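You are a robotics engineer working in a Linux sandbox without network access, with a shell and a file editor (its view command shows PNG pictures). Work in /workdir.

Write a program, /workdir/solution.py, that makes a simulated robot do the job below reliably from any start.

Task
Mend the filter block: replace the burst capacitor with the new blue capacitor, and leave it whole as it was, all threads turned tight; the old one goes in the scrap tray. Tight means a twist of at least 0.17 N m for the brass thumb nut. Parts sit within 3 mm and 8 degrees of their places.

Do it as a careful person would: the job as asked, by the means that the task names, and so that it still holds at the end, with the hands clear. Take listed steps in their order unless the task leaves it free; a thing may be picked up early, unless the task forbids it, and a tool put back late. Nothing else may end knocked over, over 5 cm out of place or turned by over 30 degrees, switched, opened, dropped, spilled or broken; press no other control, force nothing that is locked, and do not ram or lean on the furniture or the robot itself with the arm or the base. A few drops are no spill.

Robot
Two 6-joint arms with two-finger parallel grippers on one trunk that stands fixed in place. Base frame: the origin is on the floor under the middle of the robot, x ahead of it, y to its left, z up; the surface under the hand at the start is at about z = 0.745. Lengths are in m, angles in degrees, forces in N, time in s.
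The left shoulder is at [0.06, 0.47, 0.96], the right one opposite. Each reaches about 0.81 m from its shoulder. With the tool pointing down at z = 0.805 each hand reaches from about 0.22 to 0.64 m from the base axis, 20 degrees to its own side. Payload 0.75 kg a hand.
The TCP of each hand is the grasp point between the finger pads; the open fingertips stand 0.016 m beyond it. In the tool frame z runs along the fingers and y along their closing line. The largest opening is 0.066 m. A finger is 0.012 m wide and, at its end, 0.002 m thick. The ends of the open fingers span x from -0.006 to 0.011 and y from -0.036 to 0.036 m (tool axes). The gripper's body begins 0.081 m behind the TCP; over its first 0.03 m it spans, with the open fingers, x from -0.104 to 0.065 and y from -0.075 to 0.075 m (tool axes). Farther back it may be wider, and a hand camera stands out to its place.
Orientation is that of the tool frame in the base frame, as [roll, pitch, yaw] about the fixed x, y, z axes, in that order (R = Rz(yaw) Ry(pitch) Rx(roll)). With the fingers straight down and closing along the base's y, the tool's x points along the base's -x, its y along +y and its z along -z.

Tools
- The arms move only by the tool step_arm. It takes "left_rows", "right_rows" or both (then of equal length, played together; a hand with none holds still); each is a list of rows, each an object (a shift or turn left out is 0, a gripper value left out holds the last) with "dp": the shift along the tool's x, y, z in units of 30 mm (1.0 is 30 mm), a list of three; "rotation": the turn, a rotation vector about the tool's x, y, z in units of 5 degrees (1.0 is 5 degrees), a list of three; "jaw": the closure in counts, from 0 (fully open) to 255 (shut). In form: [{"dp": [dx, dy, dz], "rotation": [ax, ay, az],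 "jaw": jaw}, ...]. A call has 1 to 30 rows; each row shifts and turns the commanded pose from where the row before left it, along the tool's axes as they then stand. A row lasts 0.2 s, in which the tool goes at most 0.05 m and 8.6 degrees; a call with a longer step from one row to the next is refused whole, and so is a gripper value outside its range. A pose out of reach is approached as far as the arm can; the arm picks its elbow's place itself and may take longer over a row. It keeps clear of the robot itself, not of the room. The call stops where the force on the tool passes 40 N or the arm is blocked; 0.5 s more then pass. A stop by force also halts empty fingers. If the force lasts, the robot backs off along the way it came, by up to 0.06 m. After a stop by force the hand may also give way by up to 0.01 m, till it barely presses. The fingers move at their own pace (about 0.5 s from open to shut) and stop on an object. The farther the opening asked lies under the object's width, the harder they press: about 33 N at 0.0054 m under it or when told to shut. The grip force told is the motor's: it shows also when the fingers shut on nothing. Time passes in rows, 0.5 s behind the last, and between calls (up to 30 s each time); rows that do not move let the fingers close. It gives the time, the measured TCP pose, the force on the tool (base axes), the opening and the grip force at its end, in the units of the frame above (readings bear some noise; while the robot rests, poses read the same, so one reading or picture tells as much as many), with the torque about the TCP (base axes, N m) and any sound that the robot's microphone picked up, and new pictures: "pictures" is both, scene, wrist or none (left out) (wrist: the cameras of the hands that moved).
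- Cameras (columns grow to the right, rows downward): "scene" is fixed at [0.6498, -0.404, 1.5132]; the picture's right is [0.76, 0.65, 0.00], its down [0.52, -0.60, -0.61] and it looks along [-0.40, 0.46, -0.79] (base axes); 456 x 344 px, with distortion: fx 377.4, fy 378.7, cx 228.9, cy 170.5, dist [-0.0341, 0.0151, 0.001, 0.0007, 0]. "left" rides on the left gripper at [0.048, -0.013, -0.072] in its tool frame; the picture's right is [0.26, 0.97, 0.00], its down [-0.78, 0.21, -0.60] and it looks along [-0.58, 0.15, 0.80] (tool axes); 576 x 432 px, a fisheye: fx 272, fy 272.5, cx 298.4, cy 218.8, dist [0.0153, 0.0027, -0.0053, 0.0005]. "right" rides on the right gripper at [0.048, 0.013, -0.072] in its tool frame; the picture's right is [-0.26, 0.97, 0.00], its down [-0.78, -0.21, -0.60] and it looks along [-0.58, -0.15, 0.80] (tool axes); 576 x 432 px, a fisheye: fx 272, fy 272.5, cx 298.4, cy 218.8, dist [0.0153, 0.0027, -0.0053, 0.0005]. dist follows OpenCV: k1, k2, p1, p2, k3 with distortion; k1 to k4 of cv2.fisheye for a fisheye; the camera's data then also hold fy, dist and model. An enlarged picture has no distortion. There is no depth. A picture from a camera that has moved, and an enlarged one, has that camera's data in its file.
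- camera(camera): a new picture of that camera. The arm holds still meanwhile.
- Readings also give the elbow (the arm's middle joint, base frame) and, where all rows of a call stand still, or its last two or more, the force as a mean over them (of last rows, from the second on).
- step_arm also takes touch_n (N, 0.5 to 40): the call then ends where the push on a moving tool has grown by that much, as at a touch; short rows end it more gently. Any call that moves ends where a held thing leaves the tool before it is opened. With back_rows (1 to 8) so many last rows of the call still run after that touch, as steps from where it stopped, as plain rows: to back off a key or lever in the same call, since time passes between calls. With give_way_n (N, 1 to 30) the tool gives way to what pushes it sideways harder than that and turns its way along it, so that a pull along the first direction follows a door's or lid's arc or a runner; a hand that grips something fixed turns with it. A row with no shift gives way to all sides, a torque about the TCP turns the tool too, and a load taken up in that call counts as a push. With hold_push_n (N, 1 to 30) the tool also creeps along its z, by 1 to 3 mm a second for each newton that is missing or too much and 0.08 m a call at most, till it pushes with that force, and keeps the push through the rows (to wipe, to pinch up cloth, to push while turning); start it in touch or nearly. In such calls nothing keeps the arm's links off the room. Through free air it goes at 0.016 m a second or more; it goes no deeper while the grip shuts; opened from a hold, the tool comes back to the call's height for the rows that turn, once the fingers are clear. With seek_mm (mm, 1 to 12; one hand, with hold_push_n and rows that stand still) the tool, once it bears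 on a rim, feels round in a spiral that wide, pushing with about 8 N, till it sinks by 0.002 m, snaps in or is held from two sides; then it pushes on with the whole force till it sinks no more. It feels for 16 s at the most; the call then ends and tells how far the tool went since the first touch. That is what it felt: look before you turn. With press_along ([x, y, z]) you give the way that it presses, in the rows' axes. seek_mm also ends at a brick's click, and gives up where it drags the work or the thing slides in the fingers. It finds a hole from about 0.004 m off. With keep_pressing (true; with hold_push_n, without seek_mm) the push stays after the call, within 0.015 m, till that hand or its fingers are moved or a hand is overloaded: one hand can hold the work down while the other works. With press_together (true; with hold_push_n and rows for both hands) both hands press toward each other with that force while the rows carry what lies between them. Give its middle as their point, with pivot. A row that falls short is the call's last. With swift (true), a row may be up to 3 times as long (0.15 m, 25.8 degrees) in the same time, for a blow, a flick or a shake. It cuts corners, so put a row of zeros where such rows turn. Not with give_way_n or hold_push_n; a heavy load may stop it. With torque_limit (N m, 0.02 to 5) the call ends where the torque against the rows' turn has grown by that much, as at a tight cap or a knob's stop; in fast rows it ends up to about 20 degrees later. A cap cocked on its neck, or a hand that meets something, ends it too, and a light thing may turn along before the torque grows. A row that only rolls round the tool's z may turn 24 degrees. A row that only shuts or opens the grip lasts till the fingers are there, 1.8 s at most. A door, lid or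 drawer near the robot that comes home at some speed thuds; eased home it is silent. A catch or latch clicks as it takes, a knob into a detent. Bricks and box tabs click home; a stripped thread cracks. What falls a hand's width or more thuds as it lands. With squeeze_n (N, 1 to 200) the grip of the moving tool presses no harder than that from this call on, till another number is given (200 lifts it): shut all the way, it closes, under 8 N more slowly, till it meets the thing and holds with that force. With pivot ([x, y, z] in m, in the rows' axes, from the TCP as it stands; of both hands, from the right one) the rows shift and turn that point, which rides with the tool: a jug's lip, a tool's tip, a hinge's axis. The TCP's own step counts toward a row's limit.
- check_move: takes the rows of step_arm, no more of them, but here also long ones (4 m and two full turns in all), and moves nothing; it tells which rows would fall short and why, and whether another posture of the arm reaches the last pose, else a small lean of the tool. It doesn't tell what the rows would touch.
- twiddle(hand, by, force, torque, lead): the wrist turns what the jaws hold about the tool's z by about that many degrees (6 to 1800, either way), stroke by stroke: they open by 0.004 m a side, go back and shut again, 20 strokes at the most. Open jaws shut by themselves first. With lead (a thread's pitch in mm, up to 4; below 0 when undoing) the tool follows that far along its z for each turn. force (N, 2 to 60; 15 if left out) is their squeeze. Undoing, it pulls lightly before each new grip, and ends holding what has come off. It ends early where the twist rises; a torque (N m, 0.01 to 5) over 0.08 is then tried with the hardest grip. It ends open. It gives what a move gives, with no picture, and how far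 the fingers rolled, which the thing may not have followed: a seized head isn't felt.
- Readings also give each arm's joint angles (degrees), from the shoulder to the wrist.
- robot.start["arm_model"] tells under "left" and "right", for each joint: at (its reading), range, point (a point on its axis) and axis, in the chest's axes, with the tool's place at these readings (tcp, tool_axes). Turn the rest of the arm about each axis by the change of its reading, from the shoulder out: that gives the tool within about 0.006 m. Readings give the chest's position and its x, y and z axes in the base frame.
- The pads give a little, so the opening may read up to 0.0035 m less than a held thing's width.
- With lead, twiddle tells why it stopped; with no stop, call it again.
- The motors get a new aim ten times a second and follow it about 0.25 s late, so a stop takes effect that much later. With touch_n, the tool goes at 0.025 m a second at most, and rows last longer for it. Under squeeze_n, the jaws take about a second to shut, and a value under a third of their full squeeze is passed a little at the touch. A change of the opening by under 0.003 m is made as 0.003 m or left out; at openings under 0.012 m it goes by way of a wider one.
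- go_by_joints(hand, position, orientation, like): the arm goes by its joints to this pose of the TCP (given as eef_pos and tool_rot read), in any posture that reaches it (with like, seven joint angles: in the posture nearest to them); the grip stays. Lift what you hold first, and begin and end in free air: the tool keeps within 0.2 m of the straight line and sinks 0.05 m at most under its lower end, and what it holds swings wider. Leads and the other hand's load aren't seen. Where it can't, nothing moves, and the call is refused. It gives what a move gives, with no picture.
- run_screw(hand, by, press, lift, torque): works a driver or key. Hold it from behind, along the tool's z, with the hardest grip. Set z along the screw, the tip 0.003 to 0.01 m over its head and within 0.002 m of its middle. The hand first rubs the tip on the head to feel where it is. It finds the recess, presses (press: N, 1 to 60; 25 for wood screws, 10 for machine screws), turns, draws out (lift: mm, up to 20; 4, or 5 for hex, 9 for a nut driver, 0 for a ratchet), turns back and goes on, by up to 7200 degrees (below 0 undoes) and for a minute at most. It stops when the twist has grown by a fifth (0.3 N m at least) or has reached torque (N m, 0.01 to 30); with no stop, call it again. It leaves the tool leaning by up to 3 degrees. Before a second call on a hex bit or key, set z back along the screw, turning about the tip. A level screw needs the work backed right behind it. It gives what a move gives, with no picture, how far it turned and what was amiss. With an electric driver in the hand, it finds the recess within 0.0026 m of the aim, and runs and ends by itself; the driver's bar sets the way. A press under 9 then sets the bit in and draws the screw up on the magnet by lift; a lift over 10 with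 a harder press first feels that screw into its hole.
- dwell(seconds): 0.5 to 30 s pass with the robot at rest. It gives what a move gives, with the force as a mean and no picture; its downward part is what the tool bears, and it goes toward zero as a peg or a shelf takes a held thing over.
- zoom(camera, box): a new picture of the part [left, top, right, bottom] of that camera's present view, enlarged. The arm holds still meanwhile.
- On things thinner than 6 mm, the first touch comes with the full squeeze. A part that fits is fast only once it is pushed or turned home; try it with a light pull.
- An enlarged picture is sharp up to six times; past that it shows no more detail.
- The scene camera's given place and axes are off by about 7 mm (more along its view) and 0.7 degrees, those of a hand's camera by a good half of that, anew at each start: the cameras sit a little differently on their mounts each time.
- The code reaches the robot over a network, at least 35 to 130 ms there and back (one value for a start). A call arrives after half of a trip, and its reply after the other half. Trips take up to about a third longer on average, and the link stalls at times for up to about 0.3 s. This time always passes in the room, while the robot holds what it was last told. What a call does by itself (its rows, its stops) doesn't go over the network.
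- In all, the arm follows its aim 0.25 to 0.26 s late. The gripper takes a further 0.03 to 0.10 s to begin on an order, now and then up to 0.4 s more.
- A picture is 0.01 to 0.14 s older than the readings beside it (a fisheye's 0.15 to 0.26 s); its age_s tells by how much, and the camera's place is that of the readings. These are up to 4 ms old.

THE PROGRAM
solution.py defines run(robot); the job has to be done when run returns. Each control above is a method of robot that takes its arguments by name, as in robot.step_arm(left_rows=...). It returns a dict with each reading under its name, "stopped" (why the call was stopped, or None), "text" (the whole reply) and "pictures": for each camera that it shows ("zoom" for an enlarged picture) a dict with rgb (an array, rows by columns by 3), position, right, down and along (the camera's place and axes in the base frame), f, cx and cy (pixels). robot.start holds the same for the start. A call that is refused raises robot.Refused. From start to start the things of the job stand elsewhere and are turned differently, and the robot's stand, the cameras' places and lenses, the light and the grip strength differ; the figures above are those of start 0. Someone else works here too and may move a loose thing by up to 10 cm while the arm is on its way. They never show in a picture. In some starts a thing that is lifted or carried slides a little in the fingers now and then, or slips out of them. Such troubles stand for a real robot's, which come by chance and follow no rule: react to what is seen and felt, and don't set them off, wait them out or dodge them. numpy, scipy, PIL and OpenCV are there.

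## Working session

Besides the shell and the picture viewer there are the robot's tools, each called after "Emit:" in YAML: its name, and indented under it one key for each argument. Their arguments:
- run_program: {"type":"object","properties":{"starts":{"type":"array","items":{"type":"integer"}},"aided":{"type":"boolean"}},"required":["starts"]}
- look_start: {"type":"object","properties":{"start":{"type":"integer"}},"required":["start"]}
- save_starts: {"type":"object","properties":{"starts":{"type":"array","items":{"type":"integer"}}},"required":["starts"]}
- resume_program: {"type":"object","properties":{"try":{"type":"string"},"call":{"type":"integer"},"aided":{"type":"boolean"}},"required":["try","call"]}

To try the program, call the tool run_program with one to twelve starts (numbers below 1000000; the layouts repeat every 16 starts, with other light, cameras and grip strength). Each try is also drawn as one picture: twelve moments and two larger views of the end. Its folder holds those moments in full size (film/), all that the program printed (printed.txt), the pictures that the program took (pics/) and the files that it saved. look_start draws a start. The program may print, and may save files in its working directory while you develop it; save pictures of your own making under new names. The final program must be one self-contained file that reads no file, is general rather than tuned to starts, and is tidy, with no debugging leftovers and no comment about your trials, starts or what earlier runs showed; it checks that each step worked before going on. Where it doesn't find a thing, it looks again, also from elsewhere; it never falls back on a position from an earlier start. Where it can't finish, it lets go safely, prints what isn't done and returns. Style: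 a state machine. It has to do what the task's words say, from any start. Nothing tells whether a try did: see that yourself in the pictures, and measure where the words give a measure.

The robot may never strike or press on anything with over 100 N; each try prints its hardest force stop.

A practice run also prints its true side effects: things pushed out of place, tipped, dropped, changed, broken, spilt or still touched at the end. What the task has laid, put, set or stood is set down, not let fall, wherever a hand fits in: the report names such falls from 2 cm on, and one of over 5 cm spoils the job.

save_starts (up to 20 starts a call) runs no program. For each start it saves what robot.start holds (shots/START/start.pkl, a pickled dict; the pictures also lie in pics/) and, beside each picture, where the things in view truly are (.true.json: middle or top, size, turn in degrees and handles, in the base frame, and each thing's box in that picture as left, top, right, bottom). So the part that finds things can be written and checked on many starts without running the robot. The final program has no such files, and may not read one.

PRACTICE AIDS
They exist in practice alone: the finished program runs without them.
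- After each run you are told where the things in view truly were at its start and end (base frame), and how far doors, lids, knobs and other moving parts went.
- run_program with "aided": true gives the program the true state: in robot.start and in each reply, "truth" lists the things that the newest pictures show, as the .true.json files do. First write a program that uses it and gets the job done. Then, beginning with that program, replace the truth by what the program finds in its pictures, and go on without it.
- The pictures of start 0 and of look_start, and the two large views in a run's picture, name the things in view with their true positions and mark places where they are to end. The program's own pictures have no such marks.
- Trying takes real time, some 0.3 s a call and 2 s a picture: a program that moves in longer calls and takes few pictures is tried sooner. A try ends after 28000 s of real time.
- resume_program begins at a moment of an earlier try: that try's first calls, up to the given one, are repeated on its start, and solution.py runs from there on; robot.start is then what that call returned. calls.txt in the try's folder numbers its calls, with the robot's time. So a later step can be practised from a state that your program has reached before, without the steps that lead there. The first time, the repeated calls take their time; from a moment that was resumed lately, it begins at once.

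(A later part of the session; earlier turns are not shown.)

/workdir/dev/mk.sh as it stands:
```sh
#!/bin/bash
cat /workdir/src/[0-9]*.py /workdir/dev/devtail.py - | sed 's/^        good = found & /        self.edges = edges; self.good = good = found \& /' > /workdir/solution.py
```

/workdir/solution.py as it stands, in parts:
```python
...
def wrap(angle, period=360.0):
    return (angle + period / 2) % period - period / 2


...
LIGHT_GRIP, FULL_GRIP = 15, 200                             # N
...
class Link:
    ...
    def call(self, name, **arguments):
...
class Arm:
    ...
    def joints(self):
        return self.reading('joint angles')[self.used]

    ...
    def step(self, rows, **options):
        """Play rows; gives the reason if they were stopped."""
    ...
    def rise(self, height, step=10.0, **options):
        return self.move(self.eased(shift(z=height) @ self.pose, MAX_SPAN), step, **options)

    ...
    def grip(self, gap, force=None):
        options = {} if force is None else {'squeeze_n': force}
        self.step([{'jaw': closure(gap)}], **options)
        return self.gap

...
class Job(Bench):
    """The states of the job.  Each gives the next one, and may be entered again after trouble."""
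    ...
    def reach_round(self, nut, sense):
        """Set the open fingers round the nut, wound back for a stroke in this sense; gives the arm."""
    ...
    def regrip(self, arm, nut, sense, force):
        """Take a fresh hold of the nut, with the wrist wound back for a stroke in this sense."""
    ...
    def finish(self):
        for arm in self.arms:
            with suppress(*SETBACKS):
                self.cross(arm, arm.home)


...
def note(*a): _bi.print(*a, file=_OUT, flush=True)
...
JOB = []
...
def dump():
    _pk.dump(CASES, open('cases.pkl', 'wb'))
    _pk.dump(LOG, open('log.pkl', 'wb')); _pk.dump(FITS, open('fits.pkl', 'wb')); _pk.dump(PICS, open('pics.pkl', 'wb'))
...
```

Emit:
run_program:
  starts: [408,409,410,411,412,413,414,415,416,417,418,419]
  aided: true

```text
start 408: the program ran to its end; ended at 709 s after 369 calls; force stops 0; side effects: none; picture: runs/057_start408/film.png
truly, at the start (base frame, m): grey filter cover middle [0.375, 0.03, 0.8], turned -90.0 degrees; blue capacitor middle [0.293, 0.071, 0.768], turned -38.0 degrees; brass thumb nut middle [0.375, 0.094, 0.823], turned -90.0 degrees; brass thumb nut middle [0.375, -0.034, 0.823], turned -90.0 degrees; scrap tray top [0.398, -0.195, 0.761], turned -90.0 degrees; filter block middle [0.403, 0.03, 0.793], turned -90.0 degrees; filter board middle [0.388, 0.03, 0.761], turned -90.0 degrees; scrap tray middle [0.398, -0.195, 0.769], turned -90.0 degrees; blackened fuse middle [0.537, 0.215, 0.779], turned -90.0 degrees; speaker plug middle [0.528, -0.17, 0.752], turned -177.0 degrees; spare preamp valve middle [0.585, 0.245, 0.798], turned -90.0 degrees
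truly, at the end (base frame, m): grey filter cover middle [0.374, 0.029, 0.8], turned -90.0 degrees; brass thumb nut middle [0.374, 0.093, 0.823], turned 113.0 degrees; brass thumb nut middle [0.374, -0.035, 0.823], turned 157.0 degrees; burst capacitor middle [0.419, -0.207, 0.772], turned -60.0 degrees; scrap tray top [0.398, -0.195, 0.761], turned -90.0 degrees; scrap tray middle [0.398, -0.195, 0.769], turned -90.0 degrees; spare rectifier valve middle [0.58, 0.36, 0.815], turned -90.0 degrees; spare power valve middle [0.58, 0.42, 0.817], turned -90.0 degrees; blackened fuse middle [0.537, 0.215, 0.779], turned -90.0 degrees; valve rack middle [0.565, 0.3, 0.756], turned -90.0 degrees; spare preamp valve middle [0.585, 0.245, 0.798], turned -90.0 degrees; speaker lead middle [0.574, -0.315, 0.748]; speaker plug middle [0.528, -0.17, 0.752], turned -177.0 degrees; glass beaker middle [0.63, 0.505, 0.8], turned -90.0 degrees; filter block middle [0.402, 0.029, 0.793], turned -90.0 degrees; amplifier cord middle [0.661, -0.328, 0.768]
truly, parts that move: test button slides from 0 (shut) to 2 (open) mm: -0 at the start, -0 to -0 on the way, -0 at the end; bench outlet switch turns from -12 (shut) to 12 (open) degrees: -12 at the start, -12 to -12 on the way, -12 at the end

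start 409: the program ran to its end; ended at 754 s after 409 calls; force stops 0; side effects: none; picture: runs/057_start409/film.png
truly, at the start (base frame, m): grey filter cover middle [0.425, 0.18, 0.8], turned -90.0 degrees; blue capacitor middle [0.344, 0.121, 0.768], turned -176.0 degrees; brass thumb nut middle [0.425, 0.244, 0.823], turned -90.0 degrees; brass thumb nut middle [0.425, 0.116, 0.823], turned -90.0 degrees; scrap tray top [0.448, -0.045, 0.761], turned -90.0 degrees; scrap tray middle [0.448, -0.045, 0.769], turned -90.0 degrees; filter block middle [0.453, 0.18, 0.793], turned -90.0 degrees; filter board middle [0.438, 0.18, 0.761], turned -90.0 degrees; speaker plug middle [0.578, -0.02, 0.752], turned -177.0 degrees; dummy load middle [0.658, 0.06, 0.781], turned -90.0 degrees; speaker lead middle [0.624, -0.165, 0.748]; spare preamp valve middle [0.635, 0.395, 0.798], turned -90.0 degrees; spare rectifier valve middle [0.63, 0.51, 0.815], turned -90.0 degrees; amplifier cord middle [0.711, -0.178, 0.768]
truly, at the end (base frame, m): grey filter cover middle [0.425, 0.18, 0.8], turned -90.0 degrees; brass thumb nut middle [0.425, 0.245, 0.823], turned 162.0 degrees; brass thumb nut middle [0.424, 0.117, 0.823], turned 158.0 degrees; burst capacitor middle [0.423, -0.033, 0.772], turned -151.0 degrees; scrap tray top [0.448, -0.045, 0.761], turned -90.0 degrees; filter block middle [0.453, 0.181, 0.793], turned -90.0 degrees; filter board middle [0.438, 0.18, 0.761], turned -90.0 degrees; blackened fuse middle [0.587, 0.365, 0.779], turned -90.0 degrees; spare preamp valve middle [0.635, 0.395, 0.798], turned -90.0 degrees; spare rectifier valve middle [0.63, 0.51, 0.815], turned -90.0 degrees; valve rack middle [0.615, 0.45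, 0.756], turned -90.0 degrees; rectifier retainer middle [0.673, -0.488, 0.857], turned to -0.0 degrees (shut 0.0, open 14.0); spare power valve middle [0.63, 0.57, 0.817], turned -90.0 degrees; fuse cap middle [0.644, -0.6, 0.896], turned -91.0 degrees; scrap tray middle [0.448, -0.045, 0.769], turned -90.0 degrees; left power valve retainer middle [0.672, -0.554, 0.857], turned to -0.0 degrees (shut 0.0, open 14.0)
truly, parts that move: test button slides from 0 (shut) to 2 (open) mm: -0 at the start, -0 to -0 on the way, -0 at the end; valve type knob turns from -50 (shut) to 100 (open) degrees: -0 at the start, -0 to -0 on the way, -0 at the end; bench outlet switch turns from -12 (shut) to 12 (open) degrees: -12 at the start, -12 to -12 on the way, -12 at the end; rectifier retainer turns from 0 (shut) to 14 (open) degrees: -0 at the start, -0 to -0 on the way, -0 at the end; left power valve retainer turns from 0 (shut) to 14 (open) degrees: -0 at the start, -0 to -0 on the way, -0 at the end
put_aside: the left hand was stopped: stopped in row 12 (left hand): the held thing left the tool; the commanded pose is now the measured one

start 410: the program ran to its end; ended at 661 s after 374 calls; force stops 0; side effects: none; picture: runs/057_start410/film.png
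truly, at the start (base frame, m): grey filter cover middle [0.425, 0.13, 0.8], turned -90.0 degrees; blue capacitor middle [0.411, 0.295, 0.768], turned -63.0 degrees; brass thumb nut middle [0.425, 0.194, 0.823], turned -90.0 degrees; brass thumb nut middle [0.425, 0.066, 0.823], turned -90.0 degrees; scrap tray top [0.448, -0.095, 0.761], turned -90.0 degrees; scrap tray middle [0.448, -0.095, 0.769], turned -90.0 degrees; filter block middle [0.453, 0.13, 0.793], turned -90.0 degrees; filter board middle [0.438, 0.13, 0.761], turned -90.0 degrees; speaker plug middle [0.578, -0.07, 0.752], turned -177.0 degrees; blackened fuse middle [0.587, 0.315, 0.779], turned -90.0 degrees; glass fuse middle [0.587, 0.36, 0.779], turned -90.0 degrees; spare preamp valve middle [0.635, 0.345, 0.798], turned -90.0 degrees; dummy load middle [0.658, 0.01, 0.781], turned -90.0 degrees; speaker lead middle [0.624, -0.215, 0.748]; valve rack middle [0.615, 0.4, 0.756], turned -90.0 degrees; spare rectifier valve middle [0.63, 0.46, 0.815], turned -90.0 degrees
truly, at the end (base frame, m): grey filter cover middle [0.423, 0.128, 0.8], turned -90.0 degrees; brass thumb nut middle [0.424, 0.193, 0.823], turned 158.0 degrees; brass thumb nut middle [0.424, 0.065, 0.823], turned 125.0 degrees; burst capacitor middle [0.418, -0.08, 0.772], turned -150.0 degrees; scrap tray top [0.448, -0.095, 0.761], turned -90.0 degrees; glass fuse middle [0.587, 0.36, 0.779], turned -90.0 degrees; filter block middle [0.452, 0.129, 0.793], turned -90.0 degrees; filter board middle [0.438, 0.13, 0.761], turned -90.0 degrees; blackened fuse middle [0.587, 0.315, 0.779], turned -90.0 degrees; spare rectifier valve middle [0.63, 0.46, 0.815], turned -90.0 degrees; spare preamp valve middle [0.635, 0.345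, 0.798], turned -90.0 degrees; valve rack middle [0.615, 0.4, 0.756], turned -90.0 degrees; scrap tray middle [0.448, -0.095, 0.769], turned -90.0 degrees; rectifier retainer middle [0.673, -0.537, 0.857], turned to -0.0 degrees (shut 0.0, open 14.0); fuse cap middle [0.644, -0.65, 0.896], turned -91.0 degrees; speaker lead middle [0.624, -0.215, 0.748]
truly, parts that move: test button slides from 0 (shut) to 2 (open) mm: -0 at the start, -0 to -0 on the way, -0 at the end; valve type knob turns from -50 (shut) to 100 (open) degrees: -0 at the start, -0 to -0 on the way, -0 at the end; bench outlet switch turns from -12 (shut) to 12 (open) degrees: -12 at the start, -12 to -12 on the way, -12 at the end; rectifier retainer turns from 0 (shut) to 14 (open) degrees: -0 at the start, -0 to -0 on the way, -0 at the end

start 411: the program ran to its end; ended at 662 s after 368 calls; force stops 0; side effects: none; picture: runs/057_start411/film.png
truly, at the start (base frame, m): grey filter cover middle [0.375, 0.08, 0.8], turned -90.0 degrees; blue capacitor middle [0.294, 0.128, 0.768], turned 177.0 degrees; brass thumb nut middle [0.375, 0.144, 0.823], turned -90.0 degrees; brass thumb nut middle [0.375, 0.016, 0.823], turned -90.0 degrees; scrap tray top [0.398, -0.145, 0.761], turned -90.0 degrees; scrap tray middle [0.398, -0.145, 0.769], turned -90.0 degrees; filter block middle [0.403, 0.08, 0.793], turned -90.0 degrees; speaker plug middle [0.528, -0.12, 0.752], turned -177.0 degrees; filter board middle [0.388, 0.08, 0.761], turned -90.0 degrees; dummy load middle [0.608, -0.04, 0.781], turned -90.0 degrees; speaker lead middle [0.574, -0.265, 0.748]; spare preamp valve middle [0.585, 0.295, 0.798], turned -90.0 degrees; spare rectifier valve middle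 [0.58, 0.41, 0.815], turned -90.0 degrees; valve rack middle [0.565, 0.35, 0.756], turned -90.0 degrees; spare power valve middle [0.58, 0.47, 0.817], turned -90.0 degrees; amplifier cord middle [0.661, -0.278, 0.768]
truly, at the end (base frame, m): grey filter cover middle [0.375, 0.078, 0.8], turned -90.0 degrees; brass thumb nut middle [0.374, 0.143, 0.823], turned 129.0 degrees; brass thumb nut middle [0.374, 0.015, 0.823], turned 124.0 degrees; burst capacitor middle [0.37, -0.135, 0.772], turned 150.0 degrees; scrap tray top [0.398, -0.145, 0.761], turned -90.0 degrees; spare rectifier valve middle [0.58, 0.41, 0.815], turned -90.0 degrees; scrap tray middle [0.398, -0.145, 0.769], turned -90.0 degrees; spare power valve middle [0.58, 0.47, 0.817], turned -90.0 degrees; valve rack middle [0.565, 0.35, 0.756], turned -90.0 degrees; filter block middle [0.402, 0.079, 0.793], turned -90.0 degrees; speaker lead middle [0.574, -0.265, 0.748]; filter board middle [0.388, 0.08, 0.761], turned -90.0 degrees; rectifier retainer middle [0.623, -0.587, 0.857], turned to -0.0 degrees (shut 0.0, open 14.0); speaker plug middle [0.528, -0.12, 0.752], turned -177.0 degrees; rectifier valve middle [0.637, -0.597, 0.833], turned -91.0 degrees; glass beaker middle [0.63, 0.555, 0.8], turned -90.0 degrees
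truly, parts that move: test button slides from 0 (shut) to 2 (open) mm: -0 at the start, -0 to -0 on the way, -0 at the end; valve type knob turns from -50 (shut) to 100 (open) degrees: -0 at the start, -0 to -0 on the way, -0 at the end; bench outlet switch turns from -12 (shut) to 12 (open) degrees: -12 at the start, -12 to -12 on the way, -12 at the end; valve tester switch turns from -12 (shut) to 12 (open) degrees: -12 at the start, -12 to -12 on the way, -12 at the end; rectifier retainer turns from 0 (shut) to 14 (open) degrees: -0 at the start, -0 to -0 on the way, -0 at the end

start 412: the program ran to its end; ended at 708 s after 387 calls; force stops 0; side effects: none; picture: runs/057_start412/film.png
truly, at the start (base frame, m): grey filter cover middle [0.375, -0.02, 0.8], turned -90.0 degrees; blue capacitor middle [0.339, 0.173, 0.768], turned 1.0 degrees; brass thumb nut middle [0.375, 0.044, 0.823], turned -90.0 degrees; brass thumb nut middle [0.375, -0.084, 0.823], turned -90.0 degrees; scrap tray top [0.398, -0.245, 0.761], turned -90.0 degrees; scrap tray middle [0.398, -0.245, 0.769], turned -90.0 degrees; filter block middle [0.403, -0.02, 0.793], turned -90.0 degrees; filter board middle [0.388, -0.02, 0.761], turned -90.0 degrees; speaker plug middle [0.528, -0.22, 0.752], turned -177.0 degrees; dummy load middle [0.608, -0.14, 0.781], turned -90.0 degrees; spare preamp valve middle [0.585, 0.195, 0.798], turned -90.0 degrees; speaker lead middle [0.574, -0.365, 0.748]; spare rectifier valve middle [0.58, 0.31, 0.815], turned -90.0 degrees; valve rack middle [0.565, 0.25, 0.756], turned -90.0 degrees
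truly, at the end (base frame, m): grey filter cover middle [0.374, -0.021, 0.8], turned -90.0 degrees; brass thumb nut middle [0.374, 0.043, 0.823], turned 140.0 degrees; brass thumb nut middle [0.374, -0.085, 0.823], turned 156.0 degrees; burst capacitor middle [0.419, -0.26, 0.772], turned -59.0 degrees; scrap tray top [0.398, -0.245, 0.761], turned -90.0 degrees; scrap tray middle [0.398, -0.245, 0.769], turned -90.0 degrees; spare power valve middle [0.58, 0.37, 0.817], turned -90.0 degrees; spare rectifier valve middle [0.58, 0.31, 0.815], turned -90.0 degrees; glass fuse middle [0.537, 0.21, 0.779], turned -90.0 degrees; speaker lead middle [0.574, -0.365, 0.748]; speaker plug middle [0.528, -0.22, 0.752], turned -177.0 degrees; valve rack middle [0.565, 0.25, 0.756], turned -90.0 degrees; blackened fuse middle [0.537, 0.165, 0.779], turned -90.0 degrees; spare preamp valve middle [0.585, 0.195, 0.798], turned -90.0 degrees; glass beaker middle [0.63, 0.455, 0.8], turned -90.0 degrees; amplifier cord middle [0.661, -0.378, 0.768]
truly, parts that move: test button slides from 0 (shut) to 2 (open) mm: -0 at the start, -0 to -0 on the way, -0 at the end; valve type knob turns from -50 (shut) to 100 (open) degrees: -0 at the start, -0 to -0 on the way, -0 at the end; bench outlet switch turns from -12 (shut) to 12 (open) degrees: -12 at the start, -12 to -12 on the way, -12 at the end

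start 413: the program ran to its end; ended at 731 s after 386 calls; force stops 0; side effects: none; picture: runs/057_start413/film.png
truly, at the start (base frame, m): grey filter cover middle [0.425, 0.03, 0.8], turned -90.0 degrees; blue capacitor middle [0.347, 0.036, 0.768], turned -103.0 degrees; brass thumb nut middle [0.425, 0.094, 0.823], turned -90.0 degrees; brass thumb nut middle [0.425, -0.034, 0.823], turned -90.0 degrees; scrap tray top [0.448, -0.195, 0.761], turned -90.0 degrees; scrap tray middle [0.448, -0.195, 0.769], turned -90.0 degrees; filter block middle [0.453, 0.03, 0.793], turned -90.0 degrees; speaker plug middle [0.578, -0.17, 0.752], turned -177.0 degrees; filter board middle [0.438, 0.03, 0.761], turned -90.0 degrees; dummy load middle [0.657, -0.09, 0.781], turned -90.0 degrees; speaker lead middle [0.624, -0.315, 0.748]; spare preamp valve middle [0.635, 0.245, 0.798], turned -90.0 degrees; amplifier cord middle [0.711, -0.328, 0.768]; spare rectifier valve middle [0.63, 0.36, 0.815], turned -90.0 degrees; valve rack middle [0.615, 0.3, 0.756], turned -90.0 degrees
truly, at the end (base frame, m): grey filter cover middle [0.424, 0.029, 0.8], turned -90.0 degrees; brass thumb nut middle [0.424, 0.093, 0.823], turned 123.0 degrees; brass thumb nut middle [0.424, -0.035, 0.823], turned 63.0 degrees; burst capacitor middle [0.465, -0.21, 0.772], turned 120.0 degrees; scrap tray top [0.448, -0.195, 0.761], turned -90.0 degrees; scrap tray middle [0.448, -0.195, 0.769], turned -90.0 degrees; valve rack middle [0.615, 0.3, 0.756], turned -90.0 degrees; spare preamp valve middle [0.635, 0.245, 0.798], turned -90.0 degrees; speaker lead middle [0.624, -0.315, 0.748]; speaker plug middle [0.578, -0.17, 0.752], turned -177.0 degrees; filter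 block middle [0.452, 0.029, 0.793], turned -90.0 degrees; filter board middle [0.438, 0.03, 0.761], turned -90.0 degrees
truly, parts that move: test button slides from 0 (shut) to 2 (open) mm: -0 at the start, -0 to -0 on the way, -0 at the end; valve type knob turns from -50 (shut) to 100 (open) degrees: -0 at the start, -0 to -0 on the way, -0 at the end; bench outlet switch turns from -12 (shut) to 12 (open) degrees: -12 at the start, -12 to -12 on the way, -12 at the end

start 414: the program ran to its end; ended at 708 s after 385 calls; force stops 0; side effects: none; picture: runs/057_start414/film.png
truly, at the start (base frame, m): grey filter cover middle [0.425, 0.03, 0.8], turned -90.0 degrees; blue capacitor middle [0.404, 0.181, 0.768], turned -11.0 degrees; brass thumb nut middle [0.425, 0.094, 0.823], turned -90.0 degrees; brass thumb nut middle [0.425, -0.034, 0.823], turned -90.0 degrees; scrap tray top [0.448, -0.195, 0.761], turned -90.0 degrees; scrap tray middle [0.448, -0.195, 0.769], turned -90.0 degrees; filter block middle [0.453, 0.03, 0.793], turned -90.0 degrees; filter board middle [0.438, 0.03, 0.761], turned -90.0 degrees; speaker plug middle [0.578, -0.17, 0.752], turned -177.0 degrees; spare preamp valve middle [0.635, 0.245, 0.798], turned -90.0 degrees; dummy load middle [0.658, -0.09, 0.781], turned -90.0 degrees; spare rectifier valve middle [0.63, 0.36, 0.815], turned -90.0 degrees
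truly, at the end (base frame, m): grey filter cover middle [0.424, 0.029, 0.8], turned -90.0 degrees; brass thumb nut middle [0.424, 0.093, 0.823], turned 157.0 degrees; brass thumb nut middle [0.424, -0.035, 0.823], turned 147.0 degrees; burst capacitor middle [0.464, -0.212, 0.772], turned 119.0 degrees; scrap tray top [0.448, -0.195, 0.761], turned -90.0 degrees; scrap tray middle [0.448, -0.195, 0.769], turned -90.0 degrees; spare rectifier valve middle [0.63, 0.36, 0.815], turned -90.0 degrees; valve rack middle [0.615, 0.3, 0.756], turned -90.0 degrees; speaker lead middle [0.624, -0.315, 0.748]; speaker plug middle [0.578, -0.17, 0.752], turned -177.0 degrees; filter block middle [0.452, 0.029, 0.793], turned -90.0 degrees; filter board middle [0.438, 0.03, 0.761], turned -90.0 degrees
truly, parts that move: test button slides from 0 (shut) to 2 (open) mm: -0 at the start, -0 to -0 on the way, -0 at the end; valve type knob turns from -50 (shut) to 100 (open) degrees: -0 at the start, -0 to -0 on the way, -0 at the end; bench outlet switch turns from -12 (shut) to 12 (open) degrees: -12 at the start, -12 to -12 on the way, -12 at the end

start 415: the program ran to its end; ended at 687 s after 378 calls; force stops 0; side effects: none; picture: runs/057_start415/film.png
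truly, at the start (base frame, m): grey filter cover middle [0.325, 0.03, 0.8], turned -90.0 degrees; blue capacitor middle [0.399, 0.248, 0.768], turned -138.0 degrees; brass thumb nut middle [0.325, 0.094, 0.823], turned -90.0 degrees; brass thumb nut middle [0.325, -0.034, 0.823], turned -90.0 degrees; scrap tray top [0.348, -0.195, 0.761], turned -90.0 degrees; filter block middle [0.353, 0.03, 0.793], turned -90.0 degrees; scrap tray middle [0.348, -0.195, 0.769], turned -90.0 degrees; filter board middle [0.338, 0.03, 0.761], turned -90.0 degrees; speaker plug middle [0.478, -0.17, 0.752], turned -177.0 degrees; blackened fuse middle [0.487, 0.215, 0.779], turned -90.0 degrees; glass fuse middle [0.487, 0.26, 0.779], turned -90.0 degrees; spare preamp valve middle [0.535, 0.245, 0.798], turned -90.0 degrees; dummy load middle [0.557, -0.09, 0.781], turned -90.0 degrees; spare rectifier valve middle [0.53, 0.36, 0.815], turned -90.0 degrees; valve rack middle [0.515, 0.3, 0.756], turned -90.0 degrees; spare power valve middle [0.53, 0.42, 0.817], turned -90.0 degrees
truly, at the end (base frame, m): grey filter cover middle [0.325, 0.03, 0.8], turned -90.0 degrees; brass thumb nut middle [0.324, 0.093, 0.823], turned 129.0 degrees; brass thumb nut middle [0.324, -0.035, 0.823], turned 153.0 degrees; burst capacitor middle [0.37, -0.208, 0.772], turned -60.0 degrees; scrap tray top [0.348, -0.195, 0.761], turned -90.0 degrees; spare rectifier valve middle [0.53, 0.36, 0.815], turned -90.0 degrees; spare power valve middle [0.53, 0.42, 0.817], turned -90.0 degrees; scrap tray middle [0.348, -0.195, 0.769], turned -90.0 degrees; valve rack middle [0.515, 0.3, 0.756], turned -90.0 degrees; spare preamp valve middle [0.535, 0.245, 0.798], turned -90.0 degrees; speaker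 lead middle [0.524, -0.315, 0.748]; glass beaker middle [0.58, 0.505, 0.8], turned -90.0 degrees; speaker plug middle [0.478, -0.17, 0.752], turned -177.0 degrees; filter block middle [0.352, 0.029, 0.793], turned -90.0 degrees; amplifier cord middle [0.611, -0.328, 0.768]; filter board middle [0.338, 0.03, 0.761], turned -90.0 degrees
truly, parts that move: bench outlet switch turns from -12 (shut) to 12 (open) degrees: -12 at the start, -12 to -12 on the way, -12 at the end; valve type knob turns from -50 (shut) to 100 (open) degrees: -0 at the start, -0 to -0 on the way, -0 at the end; test button slides from 0 (shut) to 2 (open) mm: -0 at the start, -0 to -0 on the way, -0 at the end; valve tester switch turns from -12 (shut) to 12 (open) degrees: -12 at the start, -12 to -12 on the way, -12 at the end; rectifier retainer turns from 0 (shut) to 14 (open) degrees: -0 at the start, -0 to -0 on the way, -0 at the end

start 416: the program ran to its end; ended at 769 s after 415 calls; force stops 0; side effects: none; picture: runs/057_start416/film.png
truly, at the start (base frame, m): grey filter cover middle [0.375, 0.03, 0.8], turned -90.0 degrees; blue capacitor middle [0.472, 0.245, 0.768], turned 171.0 degrees; brass thumb nut middle [0.375, 0.094, 0.823], turned -90.0 degrees; brass thumb nut middle [0.375, -0.034, 0.823], turned -90.0 degrees; scrap tray top [0.398, -0.195, 0.761], turned -90.0 degrees; filter block middle [0.403, 0.03, 0.793], turned -90.0 degrees; scrap tray middle [0.398, -0.195, 0.769], turned -90.0 degrees; filter board middle [0.388, 0.03, 0.761], turned -90.0 degrees; speaker plug middle [0.528, -0.17, 0.752], turned -177.0 degrees; dummy load middle [0.607, -0.09, 0.781], turned -90.0 degrees; spare preamp valve middle [0.585,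 0.245, 0.798], turned -90.0 degrees; spare rectifier valve middle [0.58, 0.36, 0.815], turned -90.0 degrees; valve rack middle [0.565, 0.3, 0.756], turned -90.0 degrees; speaker lead middle [0.574, -0.315, 0.748]; amplifier plug middle [0.705, 0.022, 0.793], turned -90.0 degrees; spare power valve middle [0.58, 0.42, 0.817], turned -90.0 degrees
truly, at the end (base frame, m): grey filter cover middle [0.375, 0.028, 0.8], turned -90.0 degrees; brass thumb nut middle [0.374, 0.093, 0.823], turned 128.0 degrees; brass thumb nut middle [0.374, -0.035, 0.823], turned 156.0 degrees; burst capacitor middle [0.417, -0.207, 0.772], turned -60.0 degrees; scrap tray top [0.398, -0.196, 0.761], turned -90.0 degrees; scrap tray middle [0.398, -0.196, 0.769], turned -90.0 degrees; spare power valve middle [0.58, 0.42, 0.817], turned -90.0 degrees; spare rectifier valve middle [0.58, 0.36, 0.815], turned -90.0 degrees; blackened fuse middle [0.537, 0.215, 0.779], turned -90.0 degrees; valve rack middle [0.565, 0.3, 0.756], turned -90.0 degrees; spare preamp valve middle [0.585, 0.245, 0.798], turned -90.0 degrees; speaker lead middle [0.574, -0.315, 0.748]; speaker plug middle [0.528, -0.17, 0.752], turned -177.0 degrees; glass beaker middle [0.63, 0.505, 0.8], turned -90.0 degrees; amplifier cord middle [0.661, -0.328, 0.768]; filter block middle [0.402, 0.029, 0.793], turned -90.0 degrees
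truly, parts that move: test button slides from 0 (shut) to 2 (open) mm: -0 at the start, -0 to -0 on the way, -0 at the end; valve type knob turns from -50 (shut) to 100 (open) degrees: -0 at the start, -0 to -0 on the way, -0 at the end; bench outlet switch turns from -12 (shut) to 12 (open) degrees: -12 at the start, -12 to -12 on the way, -12 at the end; valve tester switch turns from -12 (shut) to 12 (open) degrees: -12 at the start, -12 to -12 on the way, -12 at the end
seat_nut: the right hand was stopped: stopped in row 5 (right hand): the held thing left the tool; the commanded pose is now the measured one

start 417: the program ran to its end; ended at 711 s after 391 calls; force stops 0; side effects: none; picture: runs/057_start417/film.png
truly, at the start (base frame, m): grey filter cover middle [0.475, 0.13, 0.8], turned -90.0 degrees; blue capacitor middle [0.514, 0.366, 0.768], turned -54.0 degrees; brass thumb nut middle [0.475, 0.194, 0.823], turned -90.0 degrees; brass thumb nut middle [0.475, 0.066, 0.823], turned -90.0 degrees; scrap tray top [0.498, -0.095, 0.761], turned -90.0 degrees; filter block middle [0.503, 0.13, 0.793], turned -90.0 degrees; filter board middle [0.488, 0.13, 0.761], turned -90.0 degrees; scrap tray middle [0.498, -0.095, 0.769], turned -90.0 degrees; blackened fuse middle [0.637, 0.315, 0.779], turned -90.0 degrees; spare preamp valve middle [0.685, 0.345, 0.798], turned -90.0 degrees
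truly, at the end (base frame, m): grey filter cover middle [0.475, 0.129, 0.8], turned -90.0 degrees; brass thumb nut middle [0.474, 0.193, 0.823], turned 108.0 degrees; brass thumb nut middle [0.474, 0.065, 0.823], turned 158.0 degrees; burst capacitor middle [0.482, -0.088, 0.772], turned -146.0 degrees; scrap tray top [0.498, -0.095, 0.761], turned -90.0 degrees; filter block middle [0.502, 0.129, 0.793], turned -90.0 degrees; filter board middle [0.488, 0.13, 0.761], turned -90.0 degrees; blackened fuse middle [0.637, 0.315, 0.779], turned -90.0 degrees; scrap tray middle [0.498, -0.095, 0.769], turned -90.0 degrees; spare rectifier valve middle [0.68, 0.46, 0.815], turned -90.0 degrees; valve rack middle [0.665, 0.4, 0.756], turned -90.0 degrees; spare power valve middle [0.68, 0.52, 0.817], turned -90.0 degrees
truly, parts that move: test button slides from 0 (shut) to 2 (open) mm: -0 at the start, -0 to -0 on the way, -0 at the end; valve type knob turns from -50 (shut) to 100 (open) degrees: -0 at the start, -0 to -0 on the way, -0 at the end; bench outlet switch turns from -12 (shut) to 12 (open) degrees: -12 at the start, -12 to -12 on the way, -12 at the end; valve tester switch turns from -12 (shut) to 12 (open) degrees: -12 at the start, -12 to -12 on the way, -12 at the end
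put_aside: the left nut is not in the fingers
put_aside: the left hand was stopped: stopped in row 5 (left hand): the held thing left the tool; the commanded pose is now the measured one

start 418: the program ran to its end; ended at 730 s after 372 calls; force stops 0; side effects: none; picture: runs/057_start418/film.png
truly, at the start (base frame, m): grey filter cover middle [0.375, 0.03, 0.8], turned -90.0 degrees; blue capacitor middle [0.387, 0.226, 0.768], turned -55.0 degrees; brass thumb nut middle [0.375, 0.094, 0.823], turned -90.0 degrees; brass thumb nut middle [0.375, -0.034, 0.823], turned -90.0 degrees; scrap tray top [0.398, -0.195, 0.761], turned -90.0 degrees; scrap tray middle [0.398, -0.195, 0.769], turned -90.0 degrees; filter block middle [0.403, 0.03, 0.793], turned -90.0 degrees; blackened fuse middle [0.537, 0.215, 0.779], turned -90.0 degrees; filter board middle [0.388, 0.03, 0.761], turned -90.0 degrees; glass fuse middle [0.537, 0.26, 0.779], turned -90.0 degrees; speaker plug middle [0.528, -0.17, 0.752], turned -177.0 degrees; spare preamp valve middle [0.585, 0.245, 0.798], turned -90.0 degrees; dummy load middle [0.607, -0.09, 0.781], turned -90.0 degrees; valve rack middle [0.565, 0.3, 0.756], turned -90.0 degrees; spare rectifier valve middle [0.58, 0.36, 0.815], turned -90.0 degrees; speaker lead middle [0.574, -0.315, 0.748]
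truly, at the end (base frame, m): grey filter cover middle [0.374, 0.028, 0.8], turned -91.0 degrees; brass thumb nut middle [0.374, 0.093, 0.823], turned 126.0 degrees; brass thumb nut middle [0.375, -0.035, 0.823], turned 156.0 degrees; burst capacitor middle [0.419, -0.21, 0.772], turned -60.0 degrees; scrap tray top [0.398, -0.195, 0.761], turned -90.0 degrees; scrap tray middle [0.398, -0.195, 0.769], turned -90.0 degrees; spare rectifier valve middle [0.58, 0.36, 0.815], turned -90.0 degrees; glass fuse middle [0.537, 0.26, 0.779], turned -90.0 degrees; valve rack middle [0.565, 0.3, 0.756], turned -90.0 degrees; blackened fuse middle [0.537, 0.215, 0.779], turned -90.0 degrees; speaker lead middle [0.574, -0.315, 0.748]; spare preamp valve middle [0.585, 0.245, 0.798], turned -90.0 degrees; speaker plug middle [0.528, -0.17, 0.752], turned -177.0 degrees; amplifier cord middle [0.661, -0.328, 0.768]; filter block middle [0.402, 0.029, 0.793], turned -90.0 degrees; filter board middle [0.388, 0.03, 0.761], turned -90.0 degrees
truly, parts that move: test button slides from 0 (shut) to 2 (open) mm: -0 at the start, -0 to -0 on the way, -0 at the end; bench outlet switch turns from -12 (shut) to 12 (open) degrees: -12 at the start, -12 to -12 on the way, -12 at the end; valve type knob turns from -50 (shut) to 100 (open) degrees: -0 at the start, -0 to -0 on the way, -0 at the end; rectifier retainer turns from 0 (shut) to 14 (open) degrees: -0 at the start, -0 to -0 on the way, -0 at the end

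start 419: the program ran to its end; ended at 689 s after 391 calls; force stops 0; side effects: none; picture: runs/057_start419/film.png
truly, at the start (base frame, m): grey filter cover middle [0.425, 0.08, 0.8], turned -90.0 degrees; blue capacitor middle [0.344, 0.152, 0.768], turned -86.0 degrees; brass thumb nut middle [0.425, 0.144, 0.823], turned -90.0 degrees; brass thumb nut middle [0.425, 0.016, 0.823], turned -90.0 degrees; scrap tray top [0.448, -0.145, 0.761], turned -90.0 degrees; filter block middle [0.453, 0.08, 0.793], turned -90.0 degrees; filter board middle [0.438, 0.08, 0.761], turned -90.0 degrees; blackened fuse middle [0.587, 0.265, 0.779], turned -90.0 degrees; scrap tray middle [0.448, -0.145, 0.769], turned -90.0 degrees; glass fuse middle [0.587, 0.31, 0.779], turned -90.0 degrees; spare preamp valve middle [0.635, 0.295, 0.798], turned -90.0 degrees; valve rack middle [0.615, 0.35, 0.756], turned -90.0 degrees; spare rectifier valve middle [0.63, 0.41, 0.815], turned -90.0 degrees; speaker plug middle [0.578, -0.12, 0.752], turned -177.0 degrees; spare power valve middle [0.63, 0.47, 0.817], turned -90.0 degrees; dummy load middle [0.657, -0.04, 0.781], turned -90.0 degrees
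truly, at the end (base frame, m): grey filter cover middle [0.425, 0.079, 0.8], turned -90.0 degrees; brass thumb nut middle [0.424, 0.144, 0.823], turned 161.0 degrees; brass thumb nut middle [0.424, 0.016, 0.823], turned 125.0 degrees; burst capacitor middle [0.422, -0.132, 0.772], turned -150.0 degrees; scrap tray top [0.448, -0.145, 0.761], turned -90.0 degrees; glass fuse middle [0.587, 0.31, 0.779], turned -90.0 degrees; scrap tray middle [0.448, -0.145, 0.769], turned -90.0 degrees; blackened fuse middle [0.587, 0.265, 0.779], turned -90.0 degrees; spare rectifier valve middle [0.63, 0.41, 0.815], turned -90.0 degrees; spare power valve middle [0.63, 0.47, 0.817], turned -90.0 degrees; valve rack middle [0.615, 0.35, 0.756], turned -90.0 degrees; filter block middle [0.452, 0.08, 0.793], turned -90.0 degrees; filter board middle [0.438, 0.08, 0.761], turned -90.0 degrees; spare preamp valve middle [0.635, 0.295, 0.798], turned -90.0 degrees; speaker lead middle [0.624, -0.265, 0.748]
truly, parts that move: test button slides from 0 (shut) to 2 (open) mm: -0 at the start, -0 to -0 on the way, -0 at the end; valve type knob turns from -50 (shut) to 100 (open) degrees: -0 at the start, -0 to -0 on the way, -0 at the end; bench outlet switch turns from -12 (shut) to 12 (open) degrees: -12 at the start, -12 to -12 on the way, -12 at the end
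```

```bash
cd /workdir; python3 dev/sum.py 057 | cut -c1-220; python3 dev/t56.py 057
```

```text
057_start408 t=708 real 1362 cpu 41 gr0 un9 pa52 un61 pa100 pa109 i131 so134 ct158 sn161 sc193 sn220 tn245 sn292 tn320 f365
   seek@241(17s) seek@316(18s)
057_start409 t=754 real 1355 cpu 52 gr0 un12 pa50 un59 pa100 pa109 r122 pa123 i145 so148 ct170 sn174 sc211 sn247 tn275 sn319 tn358 f407
   lost:capacitor STOP@122 
   !! t=263 put_aside: the left hand was stopped: stopped in row 12 (left hand): the held thing left the tool; the commanded pose is now the measured one
   seek@204(9s) seek@238(8s) seek@271(18s) seek@354(7s)
057_start410 t=661 real 1269 cpu 42 gr0 un8 pa50 un59 pa99 pa108 i128 so131 ct151 sn155 sc192 sn227 tn254 sn303 tn326 f371
   seek@218(9s) seek@250(10s)
057_start411 t=662 real 1276 cpu 42 gr0 un12 pa55 un63 pa106 pa114 i134 so137 ct162 sn165 sc191 sn220 tn248 sn293 tn316 f365
   F23@149:lift
057_start412 t=708 real 1223 cpu 46 gr0 un8 pa48 un57 pa98 pa108 i134 so137 ct158 sn161 sc202 sn236 tn263 sn308 tn333 f385
   seek@227(6s)
057_start413 t=730 real 1285 cpu 41 gr0 un8 pa48 un57 pa101 pa110 i133 so136 ct158 sn161 sc192 sn224 tn248 sn296 tn326 f382
   seek@185(8s) seek@215(11s) seek@322(8s)
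057_start414 t=708 real 1354 cpu 40 gr0 un8 pa45 un54 pa102 pa111 i134 so137 ct159 sn162 sc190 sn225 tn250 sn301 tn329 f383
   seek@246(8s) seek@325(10s)
057_start415 t=687 real 1223 cpu 39 gr0 un8 pa51 un60 pa105 pa114 i139 so143 ct165 sn168 sc197 sn227 tn249 sn296 tn324 f374
   seek@320(8s)
057_start416 t=769 real 1303 cpu 42 gr0 un8 pa52 un61 pa108 pa117 i140 so143 ct166 sn169 sc203 sn237 tn270 sn317 r334 sn339 tn363 f411
   seek@266(7s) STOP@334 
   !! t=620 seat_nut: the right hand was stopped: stopped in row 5 (right hand): the held thing left the tool; the commanded pose is now the measured one
  
057_start417 t=711 real 1215 cpu 59 gr0 un8 pa46 r49 un53 pa64 r67 pa71 un88 pa132 pa141 i161 so164 ct184 sn188 sc213 sn241 tn270 sn316 tn341 f388
   
   !! t=116 put_aside: the left nut is not in the fingers
   STOP@67 
   !! t=154 put_aside: the left hand was stopped: stopped in row 5 (left hand): the held thing left the tool; the commanded pose is now the measured one
   seek@266(8s)
057_start418 t=730 real 1262 cpu 42 gr0 un8 pa51 un61 pa105 pa114 i136 so139 ct160 sn163 sc191 sn222 tn250 sn296 tn325 f368
   F16@172:enclose seek@213(19s) seek@246(18s) seek@321(18s)
057_start419 t=688 real 1218 cpu 43 gr0 un11 pa52 un61 pa110 pa119 i141 so144 ct165 sn169 sc202 sn239 tn260 sn305 tn333 f388
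   seek@329(11s)
_start408 (143.0, 0.829) (113.0, 0.823) diff 30 rolled -2220 300 [-319, -287, -19] ['-0.00', '-0.17']
_start409 (173.0, 0.829) (162.0, 0.823) diff 11 rolled -2178 342 [-319, -252, -11] ['-0.09', '-0.20']
_start410 (173.0, 0.829) (158.0, 0.823) diff 15 rolled -2176 344 [-320, -256, -2] ['0.03', '-0.10']
_start411 (143.0, 0.829) (129.0, 0.823) diff 14 rolled -2193 327 [-319, -272, -7] ['-0.07', '-0.28']
_start412 (170.0, 0.829) (140.0, 0.823) diff 30 rolled -2217 303 [-319, -300, -2] ['-0.10', '-0.19']
_start413 (142.0, 0.829) (123.0, 0.823) diff 19 rolled -2212 308 [-319, -280, -16] ['-0.12', '-0.20']
_start414 (174.0, 0.829) (157.0, 0.823) diff 17 rolled -2230 290 [-320, -290, -24] ['-0.04', '-0.23']
_start415 (143.0, 0.829) (129.0, 0.823) diff 14 rolled -2178 342 [-319, -256, -8] ['-0.10', '-0.17']
_start416 (143.0, 0.829) (128.0, 0.823) diff 15 rolled -2189 331 [-319, -264, -10] ['0.04', '0.02']
_start417 (126.0, 0.829) (108.0, 0.823) diff 18 rolled -2184 336 [-319, -265, -2] ['0.06', '-0.09']
_start418 (142.0, 0.829) (126.0, 0.823) diff 16 rolled -2194 326 [-319, -272, -8] ['-0.01', '-0.16']
_start419 (173.0, 0.829) (161.0, 0.823) diff 12 rolled -2239 281 [-319, -299, -26] ['-0.03', '-0.25']
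```

```bash
cd /workdir && cat > dev/probe.py <<'EOF'

def probe(J, nut):
    def state(arm):
        tw = [arm.twist]
        o = J.link.call('camera', camera=arm.name); 
        for _ in range(4):
            J.link.robot.dwell(seconds=0.5) if False else J.link.call('dwell', seconds=0.5); tw.append(arm.twist)
        at = J.link.origin @ nut.home
        n = [x for x in o.get('truth', []) if 'nut' in x['name'] and abs(1000 * x['centre'][1] - at[1, 3]) < 20]
        return (round(float(arm.joints[5]), 1), round(float(np.mean(tw)), 2), n[0]['yaw'] if n else None)
    arm = J.reach_round(nut, 1)
    rows = [state(arm)]
    J.regrip(arm, nut, 1, FULL_GRIP)
    rows.append(state(arm))
    for k in range(22):
        arm.step([{'rotation': [0, 0, 1.5 / 5]}] + [{'dp': [0, 0, 0]}] * 2)
        rows.append(state(arm))
        if rows[-1][2] is not None and rows[0][2] is not None and abs(wrap(rows[-1][2] - rows[0][2])) >= 3: break
        if k > 4 and abs(rows[-1][1]) < max(abs(r[1]) for r in rows) - 0.12: break
    note('PROBE', nut.name, rows)
    arm.grip(nut.opening); arm.rise(30)
_run0 = run
def run(robot):
    try:
        JOB[:] = [Job(robot)]; J = JOB[0]; J.run()
        for nut in J.nuts[::-1]:
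            if nut.tight and J.new.seated: probe(J, nut)
        J.finish()
    except Exception:
        note(_tb.format_exc())
    finally:
        dump()
EOF
dev/mk.sh < dev/probe.py && python3 -c "import ast;ast.parse(open('/workdir/solution.py').read())"
```

```text
(no output)
```

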